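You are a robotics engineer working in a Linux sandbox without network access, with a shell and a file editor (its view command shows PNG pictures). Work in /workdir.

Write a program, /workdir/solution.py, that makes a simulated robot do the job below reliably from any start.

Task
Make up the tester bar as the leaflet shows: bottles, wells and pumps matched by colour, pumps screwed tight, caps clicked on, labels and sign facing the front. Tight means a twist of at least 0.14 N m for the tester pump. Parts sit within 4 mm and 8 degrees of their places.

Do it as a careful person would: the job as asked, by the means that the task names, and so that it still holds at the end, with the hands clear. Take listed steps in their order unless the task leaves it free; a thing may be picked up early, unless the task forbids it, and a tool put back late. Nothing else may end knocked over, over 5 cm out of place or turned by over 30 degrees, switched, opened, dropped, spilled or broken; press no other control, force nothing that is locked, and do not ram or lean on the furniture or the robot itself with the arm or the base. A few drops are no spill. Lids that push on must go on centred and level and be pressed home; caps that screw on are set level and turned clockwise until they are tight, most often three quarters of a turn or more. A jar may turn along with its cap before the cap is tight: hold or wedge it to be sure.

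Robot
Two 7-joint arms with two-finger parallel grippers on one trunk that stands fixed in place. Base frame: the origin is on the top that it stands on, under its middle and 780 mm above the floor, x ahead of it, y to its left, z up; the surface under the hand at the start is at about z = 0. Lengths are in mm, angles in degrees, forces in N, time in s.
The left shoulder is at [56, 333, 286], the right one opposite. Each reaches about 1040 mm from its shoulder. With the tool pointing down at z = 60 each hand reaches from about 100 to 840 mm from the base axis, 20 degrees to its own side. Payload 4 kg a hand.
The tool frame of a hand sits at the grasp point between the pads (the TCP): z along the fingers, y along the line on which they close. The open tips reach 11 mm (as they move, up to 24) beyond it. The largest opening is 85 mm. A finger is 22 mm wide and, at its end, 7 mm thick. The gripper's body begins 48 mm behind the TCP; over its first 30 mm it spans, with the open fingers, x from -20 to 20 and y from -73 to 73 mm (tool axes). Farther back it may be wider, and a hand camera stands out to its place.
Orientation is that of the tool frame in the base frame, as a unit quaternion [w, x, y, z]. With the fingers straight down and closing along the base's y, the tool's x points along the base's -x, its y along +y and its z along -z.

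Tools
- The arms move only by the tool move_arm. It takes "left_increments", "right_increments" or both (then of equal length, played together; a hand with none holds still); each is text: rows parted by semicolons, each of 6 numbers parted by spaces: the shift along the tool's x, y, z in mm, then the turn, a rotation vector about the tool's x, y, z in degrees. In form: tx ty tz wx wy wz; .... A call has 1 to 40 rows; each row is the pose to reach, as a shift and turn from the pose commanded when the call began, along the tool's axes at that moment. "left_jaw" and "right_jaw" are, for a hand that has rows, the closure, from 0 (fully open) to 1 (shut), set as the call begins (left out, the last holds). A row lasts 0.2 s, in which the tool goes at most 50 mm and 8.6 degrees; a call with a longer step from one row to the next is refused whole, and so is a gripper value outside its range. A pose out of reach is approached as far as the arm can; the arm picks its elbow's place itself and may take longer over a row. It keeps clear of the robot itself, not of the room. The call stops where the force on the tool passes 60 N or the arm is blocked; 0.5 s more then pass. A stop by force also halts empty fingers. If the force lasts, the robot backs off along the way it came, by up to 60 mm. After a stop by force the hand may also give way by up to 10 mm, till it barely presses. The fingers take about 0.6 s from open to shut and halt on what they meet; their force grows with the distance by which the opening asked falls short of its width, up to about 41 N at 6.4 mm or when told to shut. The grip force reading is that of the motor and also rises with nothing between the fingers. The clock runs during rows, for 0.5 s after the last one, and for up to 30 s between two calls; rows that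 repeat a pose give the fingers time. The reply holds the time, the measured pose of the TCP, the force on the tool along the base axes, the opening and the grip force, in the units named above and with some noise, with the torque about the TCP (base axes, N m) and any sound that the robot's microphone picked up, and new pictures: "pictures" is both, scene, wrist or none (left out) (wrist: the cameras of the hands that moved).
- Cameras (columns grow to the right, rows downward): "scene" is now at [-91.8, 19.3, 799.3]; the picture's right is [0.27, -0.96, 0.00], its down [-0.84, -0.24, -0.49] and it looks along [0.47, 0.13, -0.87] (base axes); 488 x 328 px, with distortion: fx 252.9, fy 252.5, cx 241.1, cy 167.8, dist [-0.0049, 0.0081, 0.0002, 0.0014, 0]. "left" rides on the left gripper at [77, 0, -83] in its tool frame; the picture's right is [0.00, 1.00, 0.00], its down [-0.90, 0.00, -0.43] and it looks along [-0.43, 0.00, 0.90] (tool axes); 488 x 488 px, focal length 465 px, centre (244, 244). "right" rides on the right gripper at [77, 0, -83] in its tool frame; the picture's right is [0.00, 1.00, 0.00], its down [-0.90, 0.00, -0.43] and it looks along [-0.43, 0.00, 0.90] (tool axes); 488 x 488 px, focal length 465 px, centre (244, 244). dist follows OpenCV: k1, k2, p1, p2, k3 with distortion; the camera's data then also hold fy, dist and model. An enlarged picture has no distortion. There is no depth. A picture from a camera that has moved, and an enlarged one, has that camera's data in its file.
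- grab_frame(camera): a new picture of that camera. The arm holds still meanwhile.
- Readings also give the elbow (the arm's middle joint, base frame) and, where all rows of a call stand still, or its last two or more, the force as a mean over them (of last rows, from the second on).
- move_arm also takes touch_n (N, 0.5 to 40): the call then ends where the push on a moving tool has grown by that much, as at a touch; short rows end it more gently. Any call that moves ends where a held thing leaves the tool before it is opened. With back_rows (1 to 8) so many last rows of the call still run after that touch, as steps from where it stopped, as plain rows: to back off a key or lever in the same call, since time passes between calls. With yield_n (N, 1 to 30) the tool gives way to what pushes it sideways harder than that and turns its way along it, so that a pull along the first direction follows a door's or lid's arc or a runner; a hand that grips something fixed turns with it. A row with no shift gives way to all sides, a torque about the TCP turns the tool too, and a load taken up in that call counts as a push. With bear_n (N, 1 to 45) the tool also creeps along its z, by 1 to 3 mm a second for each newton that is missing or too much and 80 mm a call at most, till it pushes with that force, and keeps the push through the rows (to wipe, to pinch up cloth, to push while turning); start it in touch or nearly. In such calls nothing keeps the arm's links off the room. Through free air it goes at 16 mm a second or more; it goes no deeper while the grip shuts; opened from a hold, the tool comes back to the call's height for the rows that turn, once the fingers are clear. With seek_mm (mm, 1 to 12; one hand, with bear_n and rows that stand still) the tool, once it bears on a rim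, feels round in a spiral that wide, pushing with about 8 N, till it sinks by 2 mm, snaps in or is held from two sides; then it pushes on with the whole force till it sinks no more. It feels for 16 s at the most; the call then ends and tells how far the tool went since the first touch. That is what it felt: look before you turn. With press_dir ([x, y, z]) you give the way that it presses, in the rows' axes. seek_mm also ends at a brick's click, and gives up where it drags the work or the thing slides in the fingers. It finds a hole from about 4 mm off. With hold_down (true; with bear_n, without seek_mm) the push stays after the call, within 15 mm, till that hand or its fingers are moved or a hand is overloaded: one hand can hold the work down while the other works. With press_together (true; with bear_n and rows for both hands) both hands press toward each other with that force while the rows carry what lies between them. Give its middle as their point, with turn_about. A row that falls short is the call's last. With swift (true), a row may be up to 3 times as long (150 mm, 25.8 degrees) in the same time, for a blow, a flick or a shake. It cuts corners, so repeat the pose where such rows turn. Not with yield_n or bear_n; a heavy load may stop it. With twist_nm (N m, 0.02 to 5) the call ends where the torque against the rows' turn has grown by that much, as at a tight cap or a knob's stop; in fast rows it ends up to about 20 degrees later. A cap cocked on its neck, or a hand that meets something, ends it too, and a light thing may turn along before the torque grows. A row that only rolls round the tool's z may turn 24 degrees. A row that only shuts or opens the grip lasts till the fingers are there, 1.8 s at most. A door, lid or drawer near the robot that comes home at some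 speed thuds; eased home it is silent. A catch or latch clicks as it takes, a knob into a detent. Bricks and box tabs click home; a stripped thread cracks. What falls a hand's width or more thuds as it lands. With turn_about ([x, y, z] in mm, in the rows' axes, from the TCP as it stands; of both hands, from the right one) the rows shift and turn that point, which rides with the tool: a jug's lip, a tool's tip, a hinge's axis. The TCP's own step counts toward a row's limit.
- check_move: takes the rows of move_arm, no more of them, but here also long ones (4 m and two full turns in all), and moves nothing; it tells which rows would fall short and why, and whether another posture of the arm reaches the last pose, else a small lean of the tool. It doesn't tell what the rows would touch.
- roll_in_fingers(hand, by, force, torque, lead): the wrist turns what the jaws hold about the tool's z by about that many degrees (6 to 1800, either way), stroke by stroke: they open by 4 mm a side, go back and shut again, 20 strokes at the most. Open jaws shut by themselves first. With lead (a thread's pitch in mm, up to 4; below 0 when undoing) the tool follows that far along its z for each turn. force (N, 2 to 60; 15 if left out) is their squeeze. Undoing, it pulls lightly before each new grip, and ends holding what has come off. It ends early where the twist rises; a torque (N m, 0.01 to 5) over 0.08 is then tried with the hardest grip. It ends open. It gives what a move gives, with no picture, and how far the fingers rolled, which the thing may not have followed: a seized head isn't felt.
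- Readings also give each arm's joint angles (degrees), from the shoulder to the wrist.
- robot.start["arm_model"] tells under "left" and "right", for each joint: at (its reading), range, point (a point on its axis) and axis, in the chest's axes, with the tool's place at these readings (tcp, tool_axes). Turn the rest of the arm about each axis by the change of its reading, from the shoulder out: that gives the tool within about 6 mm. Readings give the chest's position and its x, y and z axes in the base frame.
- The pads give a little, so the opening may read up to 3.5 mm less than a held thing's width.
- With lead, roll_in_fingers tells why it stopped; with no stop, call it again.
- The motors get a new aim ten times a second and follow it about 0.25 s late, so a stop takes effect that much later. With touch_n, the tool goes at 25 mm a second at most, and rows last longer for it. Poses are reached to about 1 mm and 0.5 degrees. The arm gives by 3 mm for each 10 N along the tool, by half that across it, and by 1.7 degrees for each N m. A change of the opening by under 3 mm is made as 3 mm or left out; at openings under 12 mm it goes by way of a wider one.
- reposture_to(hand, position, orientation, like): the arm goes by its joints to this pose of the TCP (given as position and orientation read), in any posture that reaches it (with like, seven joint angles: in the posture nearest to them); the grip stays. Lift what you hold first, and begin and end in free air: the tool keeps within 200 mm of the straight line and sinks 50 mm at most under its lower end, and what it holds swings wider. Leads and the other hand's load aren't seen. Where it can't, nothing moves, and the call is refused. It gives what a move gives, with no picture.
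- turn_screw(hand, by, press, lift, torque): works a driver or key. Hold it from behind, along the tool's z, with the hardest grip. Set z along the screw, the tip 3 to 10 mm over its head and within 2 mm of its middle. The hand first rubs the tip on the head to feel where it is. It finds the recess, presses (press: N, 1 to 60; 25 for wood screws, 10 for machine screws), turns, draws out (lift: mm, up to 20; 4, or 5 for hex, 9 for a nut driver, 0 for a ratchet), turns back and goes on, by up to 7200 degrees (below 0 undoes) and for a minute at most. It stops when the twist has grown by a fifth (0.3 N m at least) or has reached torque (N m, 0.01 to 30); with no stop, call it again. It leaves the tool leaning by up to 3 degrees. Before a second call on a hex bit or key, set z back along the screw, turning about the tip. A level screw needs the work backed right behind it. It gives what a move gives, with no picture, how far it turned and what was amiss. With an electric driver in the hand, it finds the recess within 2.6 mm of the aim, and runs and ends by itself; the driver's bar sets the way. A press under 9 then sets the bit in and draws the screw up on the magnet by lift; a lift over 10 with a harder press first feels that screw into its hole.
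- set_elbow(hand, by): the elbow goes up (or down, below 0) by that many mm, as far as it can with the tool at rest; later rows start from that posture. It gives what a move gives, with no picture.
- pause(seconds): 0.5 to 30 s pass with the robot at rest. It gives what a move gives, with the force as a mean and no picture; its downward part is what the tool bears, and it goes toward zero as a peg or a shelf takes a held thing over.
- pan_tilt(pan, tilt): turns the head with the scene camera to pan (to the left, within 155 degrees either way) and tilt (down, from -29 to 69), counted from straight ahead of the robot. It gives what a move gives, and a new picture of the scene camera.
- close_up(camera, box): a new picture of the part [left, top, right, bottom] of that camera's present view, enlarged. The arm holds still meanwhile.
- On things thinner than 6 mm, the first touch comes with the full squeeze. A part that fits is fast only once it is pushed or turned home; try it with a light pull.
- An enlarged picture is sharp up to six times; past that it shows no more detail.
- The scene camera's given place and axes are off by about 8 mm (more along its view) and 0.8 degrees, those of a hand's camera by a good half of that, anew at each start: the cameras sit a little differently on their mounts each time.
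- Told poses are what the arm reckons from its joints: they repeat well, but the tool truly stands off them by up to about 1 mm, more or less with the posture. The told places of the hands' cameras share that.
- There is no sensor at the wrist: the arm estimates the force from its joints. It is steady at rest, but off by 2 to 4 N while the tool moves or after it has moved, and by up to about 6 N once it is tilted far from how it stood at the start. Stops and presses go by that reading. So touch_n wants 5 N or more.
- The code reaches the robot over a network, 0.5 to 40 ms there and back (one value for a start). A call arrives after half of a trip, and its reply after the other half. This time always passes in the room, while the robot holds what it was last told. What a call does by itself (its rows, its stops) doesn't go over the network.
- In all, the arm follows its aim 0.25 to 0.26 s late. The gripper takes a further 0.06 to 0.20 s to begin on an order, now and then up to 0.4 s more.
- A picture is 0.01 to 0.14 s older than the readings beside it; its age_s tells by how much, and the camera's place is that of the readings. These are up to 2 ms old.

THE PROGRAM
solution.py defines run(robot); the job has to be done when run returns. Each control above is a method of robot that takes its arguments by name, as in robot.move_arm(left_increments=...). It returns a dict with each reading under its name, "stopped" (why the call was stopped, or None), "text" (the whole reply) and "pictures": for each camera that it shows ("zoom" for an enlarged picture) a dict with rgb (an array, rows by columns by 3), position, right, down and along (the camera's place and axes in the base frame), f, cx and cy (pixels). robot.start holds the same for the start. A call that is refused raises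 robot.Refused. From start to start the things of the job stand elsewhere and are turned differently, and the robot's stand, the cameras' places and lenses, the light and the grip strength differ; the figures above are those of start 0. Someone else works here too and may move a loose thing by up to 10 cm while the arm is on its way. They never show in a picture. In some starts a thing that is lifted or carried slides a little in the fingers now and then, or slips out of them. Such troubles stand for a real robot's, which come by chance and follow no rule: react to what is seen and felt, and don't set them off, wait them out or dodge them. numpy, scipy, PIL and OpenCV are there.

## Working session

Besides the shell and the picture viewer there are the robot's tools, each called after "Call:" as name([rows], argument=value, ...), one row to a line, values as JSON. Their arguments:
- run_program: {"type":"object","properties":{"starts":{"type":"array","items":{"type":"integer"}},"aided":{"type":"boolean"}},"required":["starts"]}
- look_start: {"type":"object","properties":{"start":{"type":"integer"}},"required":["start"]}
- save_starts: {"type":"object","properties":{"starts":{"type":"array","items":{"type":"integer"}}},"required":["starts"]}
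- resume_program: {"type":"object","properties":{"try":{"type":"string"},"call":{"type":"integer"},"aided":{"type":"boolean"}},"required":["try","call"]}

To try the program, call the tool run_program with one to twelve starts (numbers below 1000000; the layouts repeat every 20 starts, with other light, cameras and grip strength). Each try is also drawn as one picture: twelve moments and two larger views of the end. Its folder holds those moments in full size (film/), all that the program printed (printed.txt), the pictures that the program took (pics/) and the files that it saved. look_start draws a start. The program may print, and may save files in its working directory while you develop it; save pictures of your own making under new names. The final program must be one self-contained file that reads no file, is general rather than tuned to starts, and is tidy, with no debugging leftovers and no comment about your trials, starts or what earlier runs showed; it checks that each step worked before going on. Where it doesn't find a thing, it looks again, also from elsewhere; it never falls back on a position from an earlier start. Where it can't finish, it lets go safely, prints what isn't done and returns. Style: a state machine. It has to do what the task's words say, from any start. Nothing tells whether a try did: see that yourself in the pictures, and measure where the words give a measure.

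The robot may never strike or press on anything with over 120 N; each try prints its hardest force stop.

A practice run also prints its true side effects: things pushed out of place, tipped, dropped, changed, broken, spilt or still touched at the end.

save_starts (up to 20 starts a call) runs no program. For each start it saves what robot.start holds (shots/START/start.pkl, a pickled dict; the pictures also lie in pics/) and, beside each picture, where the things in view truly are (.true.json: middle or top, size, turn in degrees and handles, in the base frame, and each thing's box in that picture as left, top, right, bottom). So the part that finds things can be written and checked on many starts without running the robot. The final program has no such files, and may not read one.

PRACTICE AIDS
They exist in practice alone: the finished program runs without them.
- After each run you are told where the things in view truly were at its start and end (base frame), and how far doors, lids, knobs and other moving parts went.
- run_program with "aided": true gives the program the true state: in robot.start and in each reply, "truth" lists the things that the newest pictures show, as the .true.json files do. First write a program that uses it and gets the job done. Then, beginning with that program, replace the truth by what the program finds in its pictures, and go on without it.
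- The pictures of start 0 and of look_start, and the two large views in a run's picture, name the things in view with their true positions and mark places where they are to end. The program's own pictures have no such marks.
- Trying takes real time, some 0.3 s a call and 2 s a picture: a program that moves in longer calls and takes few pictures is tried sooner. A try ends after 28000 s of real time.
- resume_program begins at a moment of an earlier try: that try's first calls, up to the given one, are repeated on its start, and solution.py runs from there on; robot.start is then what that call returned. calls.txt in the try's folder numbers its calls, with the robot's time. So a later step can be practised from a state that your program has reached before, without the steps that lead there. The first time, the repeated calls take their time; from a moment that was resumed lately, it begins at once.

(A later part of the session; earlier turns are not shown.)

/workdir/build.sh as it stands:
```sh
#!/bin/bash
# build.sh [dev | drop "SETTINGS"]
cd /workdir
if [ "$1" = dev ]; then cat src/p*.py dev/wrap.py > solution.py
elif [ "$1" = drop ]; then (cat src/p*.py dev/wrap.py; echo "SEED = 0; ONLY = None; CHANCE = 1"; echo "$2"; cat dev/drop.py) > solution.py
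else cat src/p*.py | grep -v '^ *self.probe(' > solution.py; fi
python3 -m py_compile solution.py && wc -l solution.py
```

```bash
cd /workdir && ./build.sh && wc -l solution.py && grep -n "probe\|truth\|open(\|np.save\|imwrite" solution.py | head; ls runs | tail -15
```

```text
2184 solution.py
2184 solution.py
032_start74
033_start25
033_start40
033_start56
033_start68
033_start74
034_start41
034_start42
034_start43
034_start44
034_start45
034_start46
034_start47
034_start49
035_start42
```

Call:
run_program(starts=[50,51,52,53,55,57])

```text
start 50: the program ran to its end; ended at 1486 s after 894 calls; force stops 0; side effects: none; picture: runs/036_start50/film.png
truly, at the start (base frame, mm): tester bottle middle [341.0, 596.0, 66.0], turned -115.0 degrees; tester bottle middle [413.0, 610.0, 66.0], turned -104.0 degrees; tester bottle middle [340.0, 525.0, 66.0], turned -70.0 degrees; tester bottle middle [415.0, 522.0, 66.0], turned -96.0 degrees; tester sign middle [245.0, 575.0, 29.0], turned -90.0 degrees; tester pump middle [440.0, -171.0, 79.0], turned -90.0 degrees; dust cap middle [199.0, -174.0, 21.0], turned -150.0 degrees; tester pump middle [370.0, -171.0, 79.0], turned -90.0 degrees; dust cap middle [214.0, -223.0, 21.0], turned -6.0 degrees; tester pump middle [440.0, -241.0, 79.0], turned -90.0 degrees; dust cap middle [281.0, -168.0, 25.0], turned 180.0 degrees; tester pump middle [370.0, -241.0, 79.0], turned -90.0 degrees; dust cap middle [281.0, -240.0, 25.0], turned 180.0 degrees; conditioner bottle middle [578.0, 494.0, 161.0], turned -96.0 degrees; conditioner bottle middle [587.0, 584.0, 161.0], turned -87.0 degrees; conditioner bottle middle [577.0, 409.0, 161.0], turned -90.0 degrees
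truly, at the end (base frame, mm): tester bottle middle [261.0, 387.0, 82.0], turned -91.0 degrees; tester bottle middle [261.0, 309.0, 82.0], turned -91.0 degrees; tester bottle middle [260.0, 231.0, 82.0], turned -92.0 degrees; tester bottle middle [260.0, 153.0, 82.0], turned -93.0 degrees; tester sign middle [205.0, 271.0, 45.0], turned -90.0 degrees; tester pump middle [261.0, 387.0, 107.0], turned 108.0 degrees; dust cap middle [260.0, 231.0, 160.0], turned -111.0 degrees; tester pump middle [261.0, 309.0, 107.0], turned 107.0 degrees; dust cap middle [260.0, 153.0, 160.0], turned -110.0 degrees; tester pump middle [260.0, 231.0, 107.0], turned -134.0 degrees; dust cap middle [261.0, 387.0, 160.0], turned -153.0 degrees; tester pump middle [260.0, 153.0, 107.0], turned 147.0 degrees; dust cap middle [261.0, 309.0, 160.0], turned 105.0 degrees; hair towel middle [72.0, 878.0, 29.0], its own corners [[171.0, 935.0, 3.0], [51.0, 852.0, 5.0], [-33.0, 941.0, 3.0], [194.0, 868.0, 9.0]], 19% lying open; lab beaker middle [395.0, 725.0, 48.0], turned 180.0 degrees
truly, parts that move: flip lid turns from 0 (shut) to 165 (open) degrees: -0 at the start, -0 to -0 on the way, -0 at the end; flip lid turns from 0 (shut) to 165 (open) degrees: -0 at the start, -0 to -0 on the way, -0 at the end; flip lid turns from 0 (shut) to 165 (open) degrees: -0 at the start, -0 to -0 on the way, -0 at the end; flip lid turns from 0 (shut) to 165 (open) degrees: -0 at the start, -0 to -0 on the way, -0 at the end; ticket printer switch slides from 0 (shut) to 14 (open) mm: 0 at the start, 0 to 0 on the way, 0 at the end; kitchen scale tare button slides from 0 (shut) to 2 (open) mm: -0 at the start, -0 to -0 on the way, -0 at the end; price checker switch slides from 0 (shut) to 14 (open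) mm: 0 at the start, 0 to 0 on the way, 0 at the end; roll cover turns from 0 (shut) to 110 (open) degrees: -0 at the start, -0 to -0 on the way, -0 at the end
bottle of the green well: done
bottle of the yellow well: done
bottle of the orange well: done
bottle of the brown well: done
pump of the green well: done
pump of the orange well: done
pump of the brown well: done
pump of the yellow well: done
cap of the brown well: done
cap of the orange well: done
cap of the yellow well: done
cap of the green well: done
sign: done
The tester bar is made up.

start 51: the program ran to its end; ended at 1643 s after 1064 calls; force stops 0; side effects: none; picture: runs/036_start51/film.png
truly, at the start (base frame, mm): tester bottle middle [335.0, 615.0, 66.0], turned -82.0 degrees; tester bottle middle [413.0, 610.0, 66.0], turned -104.0 degrees; tester bottle middle [340.0, 511.0, 66.0], turned 6.0 degrees; tester bottle middle [415.0, 522.0, 66.0], turned -96.0 degrees; tester sign middle [245.0, 575.0, 29.0], turned -90.0 degrees; tester pump middle [440.0, -171.0, 79.0], turned -90.0 degrees; dust cap middle [218.0, -153.0, 21.0], turned 142.0 degrees; tester pump middle [370.0, -171.0, 79.0], turned -90.0 degrees; dust cap middle [233.0, -233.0, 21.0], turned -127.0 degrees; tester pump middle [440.0, -241.0, 79.0], turned -90.0 degrees; dust cap middle [282.0, -157.0, 21.0], turned -90.0 degrees; tester pump middle [370.0, -241.0, 79.0], turned -90.0 degrees; dust cap middle [292.0, -245.0, 21.0], turned 97.0 degrees; lab beaker middle [395.0, 725.0, 48.0], turned 180.0 degrees; flip lid middle [655.0, 65.0, 265.0], turned to -0.0 degrees (shut 0.0, open 165.0); flip lid middle [655.0, -107.0, 270.0], turned to -0.0 degrees (shut 0.0, open 165.0)
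truly, at the end (base frame, mm): tester bottle middle [260.0, 388.0, 82.0], turned -92.0 degrees; tester bottle middle [261.0, 309.0, 82.0], turned -91.0 degrees; tester bottle middle [260.0, 231.0, 82.0], turned -93.0 degrees; tester bottle middle [260.0, 153.0, 82.0], turned -93.0 degrees; tester sign middle [205.0, 271.0, 45.0], turned -90.0 degrees; tester pump middle [260.0, 388.0, 107.0], turned -76.0 degrees; dust cap middle [261.0, 309.0, 160.0], turned -67.0 degrees; tester pump middle [261.0, 309.0, 107.0], turned -153.0 degrees; dust cap middle [260.0, 388.0, 160.0], turned 91.0 degrees; tester pump middle [260.0, 231.0, 107.0], turned -138.0 degrees; dust cap middle [260.0, 231.0, 160.0], turned -86.0 degrees; tester pump middle [260.0, 153.0, 107.0], turned 147.0 degrees; dust cap middle [260.0, 153.0, 160.0], turned -108.0 degrees; hair towel middle [72.0, 878.0, 29.0], its own corners [[171.0, 935.0, 3.0], [51.0, 852.0, 5.0], [-33.0, 941.0, 3.0], [194.0, 868.0, 9.0]], 19% lying open; lab beaker middle [395.0, 725.0, 48.0], turned 180.0 degrees
truly, parts that move: flip lid turns from 0 (shut) to 165 (open) degrees: -0 at the start, -0 to -0 on the way, -0 at the end; flip lid turns from 0 (shut) to 165 (open) degrees: -0 at the start, -0 to -0 on the way, -0 at the end; flip lid turns from 0 (shut) to 165 (open) degrees: -0 at the start, -0 to -0 on the way, -0 at the end; price checker switch slides from 0 (shut) to 14 (open) mm: 0 at the start, 0 to 0 on the way, 0 at the end; flip lid turns from 0 (shut) to 165 (open) degrees: -0 at the start, -0 to -0 on the way, -0 at the end; ticket printer switch slides from 0 (shut) to 14 (open) mm: 0 at the start, 0 to 0 on the way, 0 at the end; kitchen scale tare button slides from 0 (shut) to 2 (open) mm: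 -0 at the start, -0 to -0 on the way, -0 at the end; roll cover turns from 0 (shut) to 110 (open) degrees: -0 at the start, -0 to -0 on the way, -0 at the end
bottle of the green well: done
bottle of the yellow well: done
bottle of the orange well: done
bottle of the brown well: done
pump of the green well: done
pump of the orange well: done
pump of the brown well: done
pump of the yellow well: done
cap of the brown well: done
cap of the orange well: done
cap of the yellow well: done
cap of the green well: done
sign: done
The tester bar is made up.

start 52: the program ran to its end; ended at 1476 s after 923 calls; force stops 0; side effects: none; picture: runs/036_start52/film.png
truly, at the start (base frame, mm): tester bottle middle [346.0, 606.0, 66.0], turned 114.0 degrees; tester bottle middle [413.0, 610.0, 66.0], turned -104.0 degrees; tester bottle middle [340.0, 525.0, 66.0], turned -70.0 degrees; tester bottle middle [415.0, 522.0, 66.0], turned -96.0 degrees; tester sign middle [245.0, 575.0, 29.0], turned -90.0 degrees; tester pump middle [440.0, -171.0, 79.0], turned -90.0 degrees; dust cap middle [217.0, -168.0, 25.0], turned 180.0 degrees; tester pump middle [370.0, -171.0, 79.0], turned -90.0 degrees; dust cap middle [217.0, -240.0, 25.0], turned 180.0 degrees; tester pump middle [440.0, -241.0, 79.0], turned -90.0 degrees; dust cap middle [281.0, -168.0, 25.0], turned 180.0 degrees; tester pump middle [370.0, -241.0, 79.0], turned -90.0 degrees; dust cap middle [281.0, -240.0, 25.0], turned 180.0 degrees; conditioner bottle middle [577.0, 409.0, 161.0], turned -90.0 degrees; conditioner bottle middle [586.0, 244.0, 161.0], turned -93.0 degrees; leaflet middle [425.0, 255.0, 133.0], turned -94.0 degrees
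truly, at the end (base frame, mm): tester bottle middle [260.0, 387.0, 82.0], turned -92.0 degrees; tester bottle middle [260.0, 309.0, 82.0], turned -93.0 degrees; tester bottle middle [260.0, 231.0, 82.0], turned -91.0 degrees; tester bottle middle [260.0, 154.0, 82.0], turned -93.0 degrees; tester sign middle [206.0, 271.0, 45.0], turned -90.0 degrees; tester pump middle [260.0, 387.0, 107.0], turned 109.0 degrees; dust cap middle [260.0, 387.0, 160.0], turned -139.0 degrees; tester pump middle [260.0, 309.0, 107.0], turned -133.0 degrees; dust cap middle [260.0, 309.0, 160.0], turned -134.0 degrees; tester pump middle [260.0, 231.0, 107.0], turned -151.0 degrees; dust cap middle [260.0, 231.0, 160.0], turned -159.0 degrees; tester pump middle [260.0, 154.0, 107.0], turned 145.0 degrees; dust cap middle [260.0, 154.0, 160.0], turned -100.0 degrees; hair towel middle [72.0, 878.0, 29.0], its own corners [[171.0, 935.0, 3.0], [51.0, 852.0, 5.0], [-33.0, 941.0, 3.0], [194.0, 868.0, 9.0]], 19% lying open; lab beaker middle [395.0, 725.0, 48.0], turned 180.0 degrees
truly, parts that move: flip lid turns from 0 (shut) to 165 (open) degrees: -0 at the start, -0 to -0 on the way, -0 at the end; flip lid turns from 0 (shut) to 165 (open) degrees: -0 at the start, -0 to -0 on the way, -0 at the end; flip lid turns from 0 (shut) to 165 (open) degrees: -0 at the start, -0 to -0 on the way, -0 at the end; price checker switch slides from 0 (shut) to 14 (open) mm: 0 at the start, 0 to 0 on the way, 0 at the end; ticket printer switch slides from 0 (shut) to 14 (open) mm: 0 at the start, 0 to 0 on the way, 0 at the end; kitchen scale tare button slides from 0 (shut) to 2 (open) mm: -0 at the start, -0 to -0 on the way, -0 at the end; roll cover turns from 0 (shut) to 110 (open) degrees: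 -0 at the start, -0 to -0 on the way, -0 at the end
bottle of the green well: done
bottle of the yellow well: done
bottle of the orange well: done
bottle of the brown well: done
pump of the green well: done
pump of the orange well: done
pump of the brown well: done
pump of the yellow well: done
cap of the brown well: done
cap of the orange well: done
cap of the yellow well: done
cap of the green well: done
sign: done
The tester bar is made up.

start 53: the program ran to its end; ended at 1536 s after 971 calls; force stops 0; side effects: none; picture: runs/036_start53/film.png
truly, at the start (base frame, mm): tester bottle middle [335.0, 615.0, 66.0], turned -82.0 degrees; tester bottle middle [413.0, 610.0, 66.0], turned -104.0 degrees; tester bottle middle [340.0, 525.0, 66.0], turned -70.0 degrees; tester bottle middle [415.0, 522.0, 66.0], turned -96.0 degrees; tester sign middle [245.0, 575.0, 29.0], turned -90.0 degrees; tester pump middle [440.0, -171.0, 79.0], turned -90.0 degrees; dust cap middle [223.0, -188.0, 21.0], turned -102.0 degrees; tester pump middle [370.0, -171.0, 79.0], turned -90.0 degrees; dust cap middle [205.0, -246.0, 21.0], turned -60.0 degrees; tester pump middle [440.0, -241.0, 79.0], turned -90.0 degrees; dust cap middle [289.0, -181.0, 21.0], turned -131.0 degrees; tester pump middle [370.0, -241.0, 79.0], turned -90.0 degrees; dust cap middle [281.0, -240.0, 25.0], turned 180.0 degrees; conditioner bottle middle [577.0, 409.0, 161.0], turned -90.0 degrees; conditioner bottle middle [587.0, 488.0, 161.0], turned -89.0 degrees; conditioner bottle middle [588.0, 330.0, 161.0], turned -89.0 degrees
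truly, at the end (base frame, mm): tester bottle middle [260.0, 386.0, 82.0], turned -93.0 degrees; tester bottle middle [260.0, 308.0, 82.0], turned -93.0 degrees; tester bottle middle [260.0, 230.0, 82.0], turned -92.0 degrees; tester bottle middle [259.0, 153.0, 82.0], turned -93.0 degrees; tester sign middle [205.0, 270.0, 45.0], turned -90.0 degrees; tester pump middle [260.0, 386.0, 107.0], turned 124.0 degrees; dust cap middle [260.0, 308.0, 160.0], turned -109.0 degrees; tester pump middle [260.0, 308.0, 107.0], turned 105.0 degrees; dust cap middle [260.0, 230.0, 160.0], turned -108.0 degrees; tester pump middle [260.0, 230.0, 107.0], turned -134.0 degrees; dust cap middle [259.0, 153.0, 160.0], turned -92.0 degrees; tester pump middle [259.0, 153.0, 107.0], turned 147.0 degrees; dust cap middle [260.0, 386.0, 160.0], turned 179.0 degrees; hair towel middle [72.0, 878.0, 29.0], its own corners [[171.0, 935.0, 3.0], [51.0, 852.0, 5.0], [-33.0, 941.0, 3.0], [194.0, 868.0, 9.0]], 19% lying open; lab beaker middle [395.0, 725.0, 48.0], turned 180.0 degrees
truly, parts that move: flip lid turns from 0 (shut) to 165 (open) degrees: -0 at the start, -0 to -0 on the way, -0 at the end; flip lid turns from 0 (shut) to 165 (open) degrees: -0 at the start, -0 to -0 on the way, -0 at the end; flip lid turns from 0 (shut) to 165 (open) degrees: -0 at the start, -0 to -0 on the way, -0 at the end; flip lid turns from 0 (shut) to 165 (open) degrees: -0 at the start, -0 to -0 on the way, -0 at the end; price checker switch slides from 0 (shut) to 14 (open) mm: 0 at the start, 0 to 0 on the way, 0 at the end; ticket printer switch slides from 0 (shut) to 14 (open) mm: 0 at the start, 0 to 0 on the way, 0 at the end; print key slides from 0 (shut) to 4 (open) mm: -0 at the start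, -0 to -0 on the way, -0 at the end; kitchen scale tare button slides from 0 (shut) to 2 (open) mm: -0 at the start, -0 to -0 on the way, -0 at the end
bottle of the green well: done
bottle of the yellow well: done
bottle of the orange well: done
bottle of the brown well: done
pump of the green well: done
pump of the orange well: done
pump of the brown well: done
pump of the yellow well: done
cap of the brown well: done
cap of the orange well: done
cap of the yellow well: done
cap of the green well: done
sign: done
The tester bar is made up.

start 55: the program ran to its end; ended at 2167 s after 1474 calls; force stops 0; side effects: none; picture: runs/036_start55/film.png
truly, at the start (base frame, mm): tester bottle middle [335.0, 615.0, 66.0], turned -82.0 degrees; tester bottle middle [413.0, 610.0, 66.0], turned -104.0 degrees; tester bottle middle [326.0, 529.0, 66.0], turned 10.0 degrees; tester bottle middle [415.0, 522.0, 66.0], turned -96.0 degrees; tester sign middle [245.0, 575.0, 29.0], turned -90.0 degrees; tester pump middle [440.0, -171.0, 79.0], turned -90.0 degrees; dust cap middle [201.0, -163.0, 21.0], turned 131.0 degrees; tester pump middle [370.0, -171.0, 79.0], turned -90.0 degrees; dust cap middle [217.0, -240.0, 25.0], turned 180.0 degrees; tester pump middle [440.0, -241.0, 79.0], turned -90.0 degrees; dust cap middle [281.0, -168.0, 25.0], turned 180.0 degrees; tester pump middle [370.0, -241.0, 79.0], turned -90.0 degrees; dust cap middle [281.0, -240.0, 25.0], turned 180.0 degrees; flip lid middle [655.0, -107.0, 270.0], turned to -0.0 degrees (shut 0.0, open 165.0); conditioner bottle middle [586.0, 141.0, 161.0], turned -75.0 degrees; shampoo bottle middle [655.0, -9.0, 158.0], turned -88.0 degrees
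truly, at the end (base frame, mm): tester bottle middle [260.0, 386.0, 82.0], turned -91.0 degrees; tester bottle middle [260.0, 308.0, 82.0], turned -92.0 degrees; tester bottle middle [260.0, 230.0, 82.0], turned -92.0 degrees; tester bottle middle [260.0, 152.0, 82.0], turned -93.0 degrees; tester sign middle [205.0, 270.0, 45.0], turned -90.0 degrees; tester pump middle [260.0, 386.0, 107.0], turned 88.0 degrees; dust cap middle [260.0, 152.0, 160.0], turned -120.0 degrees; tester pump middle [260.0, 308.0, 107.0], turned 86.0 degrees; dust cap middle [260.0, 386.0, 160.0], turned -125.0 degrees; tester pump middle [260.0, 230.0, 107.0], turned 97.0 degrees; dust cap middle [260.0, 308.0, 160.0], turned -158.0 degrees; tester pump middle [260.0, 152.0, 107.0], turned 148.0 degrees; dust cap middle [260.0, 230.0, 160.0], turned -83.0 degrees; hair towel middle [72.0, 878.0, 29.0], its own corners [[170.0, 935.0, 3.0], [51.0, 852.0, 5.0], [-33.0, 941.0, 3.0], [194.0, 868.0, 9.0]], 19% lying open; lab beaker middle [395.0, 725.0, 48.0], turned -180.0 degrees
truly, parts that move: flip lid turns from 0 (shut) to 165 (open) degrees: -0 at the start, -0 to -0 on the way, -0 at the end; flip lid turns from 0 (shut) to 165 (open) degrees: -0 at the start, -0 to -0 on the way, -0 at the end; flip lid turns from 0 (shut) to 165 (open) degrees: -0 at the start, -0 to -0 on the way, -0 at the end; kitchen scale tare button slides from 0 (shut) to 2 (open) mm: -0 at the start, -0 to -0 on the way, -0 at the end; price checker switch slides from 0 (shut) to 14 (open) mm: 0 at the start, 0 to 0 on the way, 0 at the end; roll cover turns from 0 (shut) to 110 (open) degrees: -0 at the start, -0 to -0 on the way, -0 at the end
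bottle of the green well: done
bottle of the yellow well: done
bottle of the orange well: done
bottle of the brown well: done
pump of the green well: done
pump of the orange well: done
pump of the brown well: done
seat: the yellow pump does not go into its place
pump of the yellow well: done
cap of the brown well: done
cap of the orange well: done
pick: the fingers did not close well on the blue cap
cap of the yellow well: done
cap of the green well: done
carry: the right arm fell short of its aim (stopped in row 1 (right hand): the held thing left the tool; the commanded pose is now the measured one)
sign: done
The tester bar is made up.

start 57: the program ran to its end; ended at 1606 s after 988 calls; force stops 0; side effects: none; picture: runs/036_start57/film.png
truly, at the start (base frame, mm): tester bottle middle [413.0, 610.0, 66.0], turned -104.0 degrees; tester bottle middle [340.0, 525.0, 66.0], turned -70.0 degrees; tester bottle middle [415.0, 522.0, 66.0], turned -96.0 degrees; tester sign middle [245.0, 575.0, 29.0], turned -90.0 degrees; tester pump middle [440.0, -171.0, 79.0], turned -90.0 degrees; dust cap middle [217.0, -168.0, 25.0], turned 180.0 degrees; tester pump middle [370.0, -171.0, 79.0], turned -90.0 degrees; dust cap middle [217.0, -240.0, 25.0], turned 180.0 degrees; tester pump middle [440.0, -241.0, 79.0], turned -90.0 degrees; dust cap middle [295.0, -181.0, 21.0], turned 86.0 degrees; tester pump middle [370.0, -241.0, 79.0], turned -90.0 degrees; dust cap middle [281.0, -240.0, 25.0], turned 180.0 degrees; conditioner bottle middle [577.0, 409.0, 161.0], turned -90.0 degrees; conditioner bottle middle [577.0, 495.0, 161.0], turned -90.0 degrees; conditioner bottle middle [581.0, 330.0, 161.0], turned -89.0 degrees; flip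 lid middle [655.0, 65.0, 265.0], turned to -0.0 degrees (shut 0.0, open 165.0)
truly, at the end (base frame, mm): tester bottle middle [260.0, 387.0, 82.0], turned -93.0 degrees; tester bottle middle [260.0, 309.0, 82.0], turned -91.0 degrees; tester bottle middle [260.0, 230.0, 82.0], turned -93.0 degrees; tester bottle middle [259.0, 153.0, 82.0], turned -93.0 degrees; tester sign middle [205.0, 271.0, 45.0], turned -90.0 degrees; tester pump middle [260.0, 387.0, 107.0], turned 123.0 degrees; dust cap middle [260.0, 387.0, 160.0], turned -40.0 degrees; tester pump middle [260.0, 309.0, 107.0], turned 29.0 degrees; dust cap middle [260.0, 309.0, 160.0], turned -46.0 degrees; tester pump middle [260.0, 230.0, 107.0], turned -154.0 degrees; dust cap middle [259.0, 153.0, 160.0], turned -133.0 degrees; tester pump middle [259.0, 153.0, 107.0], turned 32.0 degrees; dust cap middle [260.0, 230.0, 160.0], turned 140.0 degrees; hair towel middle [72.0, 878.0, 29.0], its own corners [[171.0, 935.0, 3.0], [51.0, 852.0, 5.0], [-33.0, 941.0, 3.0], [194.0, 868.0, 9.0]], 19% lying open; lab beaker middle [395.0, 725.0, 48.0], turned 180.0 degrees
truly, parts that move: flip lid turns from 0 (shut) to 165 (open) degrees: -0 at the start, -0 to -0 on the way, -0 at the end; flip lid turns from 0 (shut) to 165 (open) degrees: -0 at the start, -0 to -0 on the way, -0 at the end; flip lid turns from 0 (shut) to 165 (open) degrees: -0 at the start, -0 to -0 on the way, -0 at the end; flip lid turns from 0 (shut) to 165 (open) degrees: -0 at the start, -0 to -0 on the way, -0 at the end; price checker switch slides from 0 (shut) to 14 (open) mm: 0 at the start, 0 to 0 on the way, 0 at the end; ticket printer switch slides from 0 (shut) to 14 (open) mm: 0 at the start, 0 to 0 on the way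, 0 at the end; kitchen scale tare button slides from 0 (shut) to 2 (open) mm: -0 at the start, -0 to -0 on the way, -0 at the end; roll cover turns from 0 (shut) to 110 (open) degrees: -0 at the start, -0 to -0 on the way, -0 at the end
bottle of the green well: done
bottle of the yellow well: done
bottle of the orange well: done
bottle of the brown well: done
pump of the green well: done
pump of the orange well: done
pump of the brown well: done
pump of the yellow well: done
cap of the brown well: done
cap of the orange well: done
cap of the yellow well: done
cap of the green well: done
carry: the left arm fell short of its aim (stopped in row 1 (left hand): the held thing left the tool; the commanded pose is now the measured one)
sign: done
The tester bar is made up.
```

View /workdir/runs/036_start55/film.png

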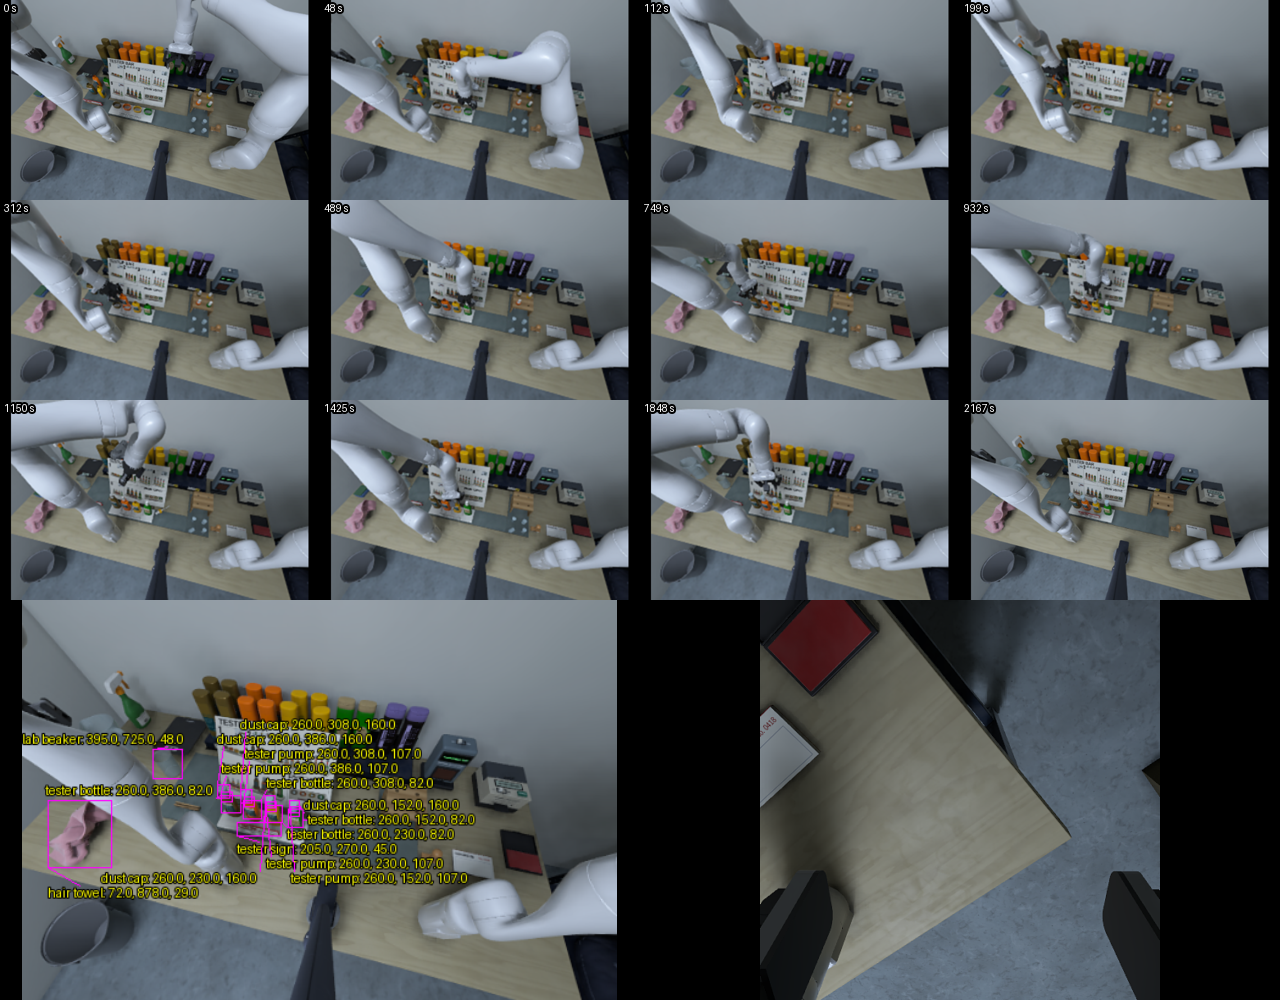

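```bash
cd /workdir && md5sum solution.py && cp solution.py /tmp/solution_036.py && rm -rf /tmp/src_036 && cp -r src /tmp/src_036 && tail -5 runs/036_start55/calls.txt | cut -c1-200; grep -n "left the tool" runs/036_start5*/calls.txt | cut -c1-260 | head
```

```text
02637728151d5945de380686d1a3eff0  solution.py
1470 2161.0 s grab_frame
1471 2162.0 s move_arm
1472 2164.0 s reposture_to
1473 2166.1 s reposture_to
1474 2167.2 s move_arm
```

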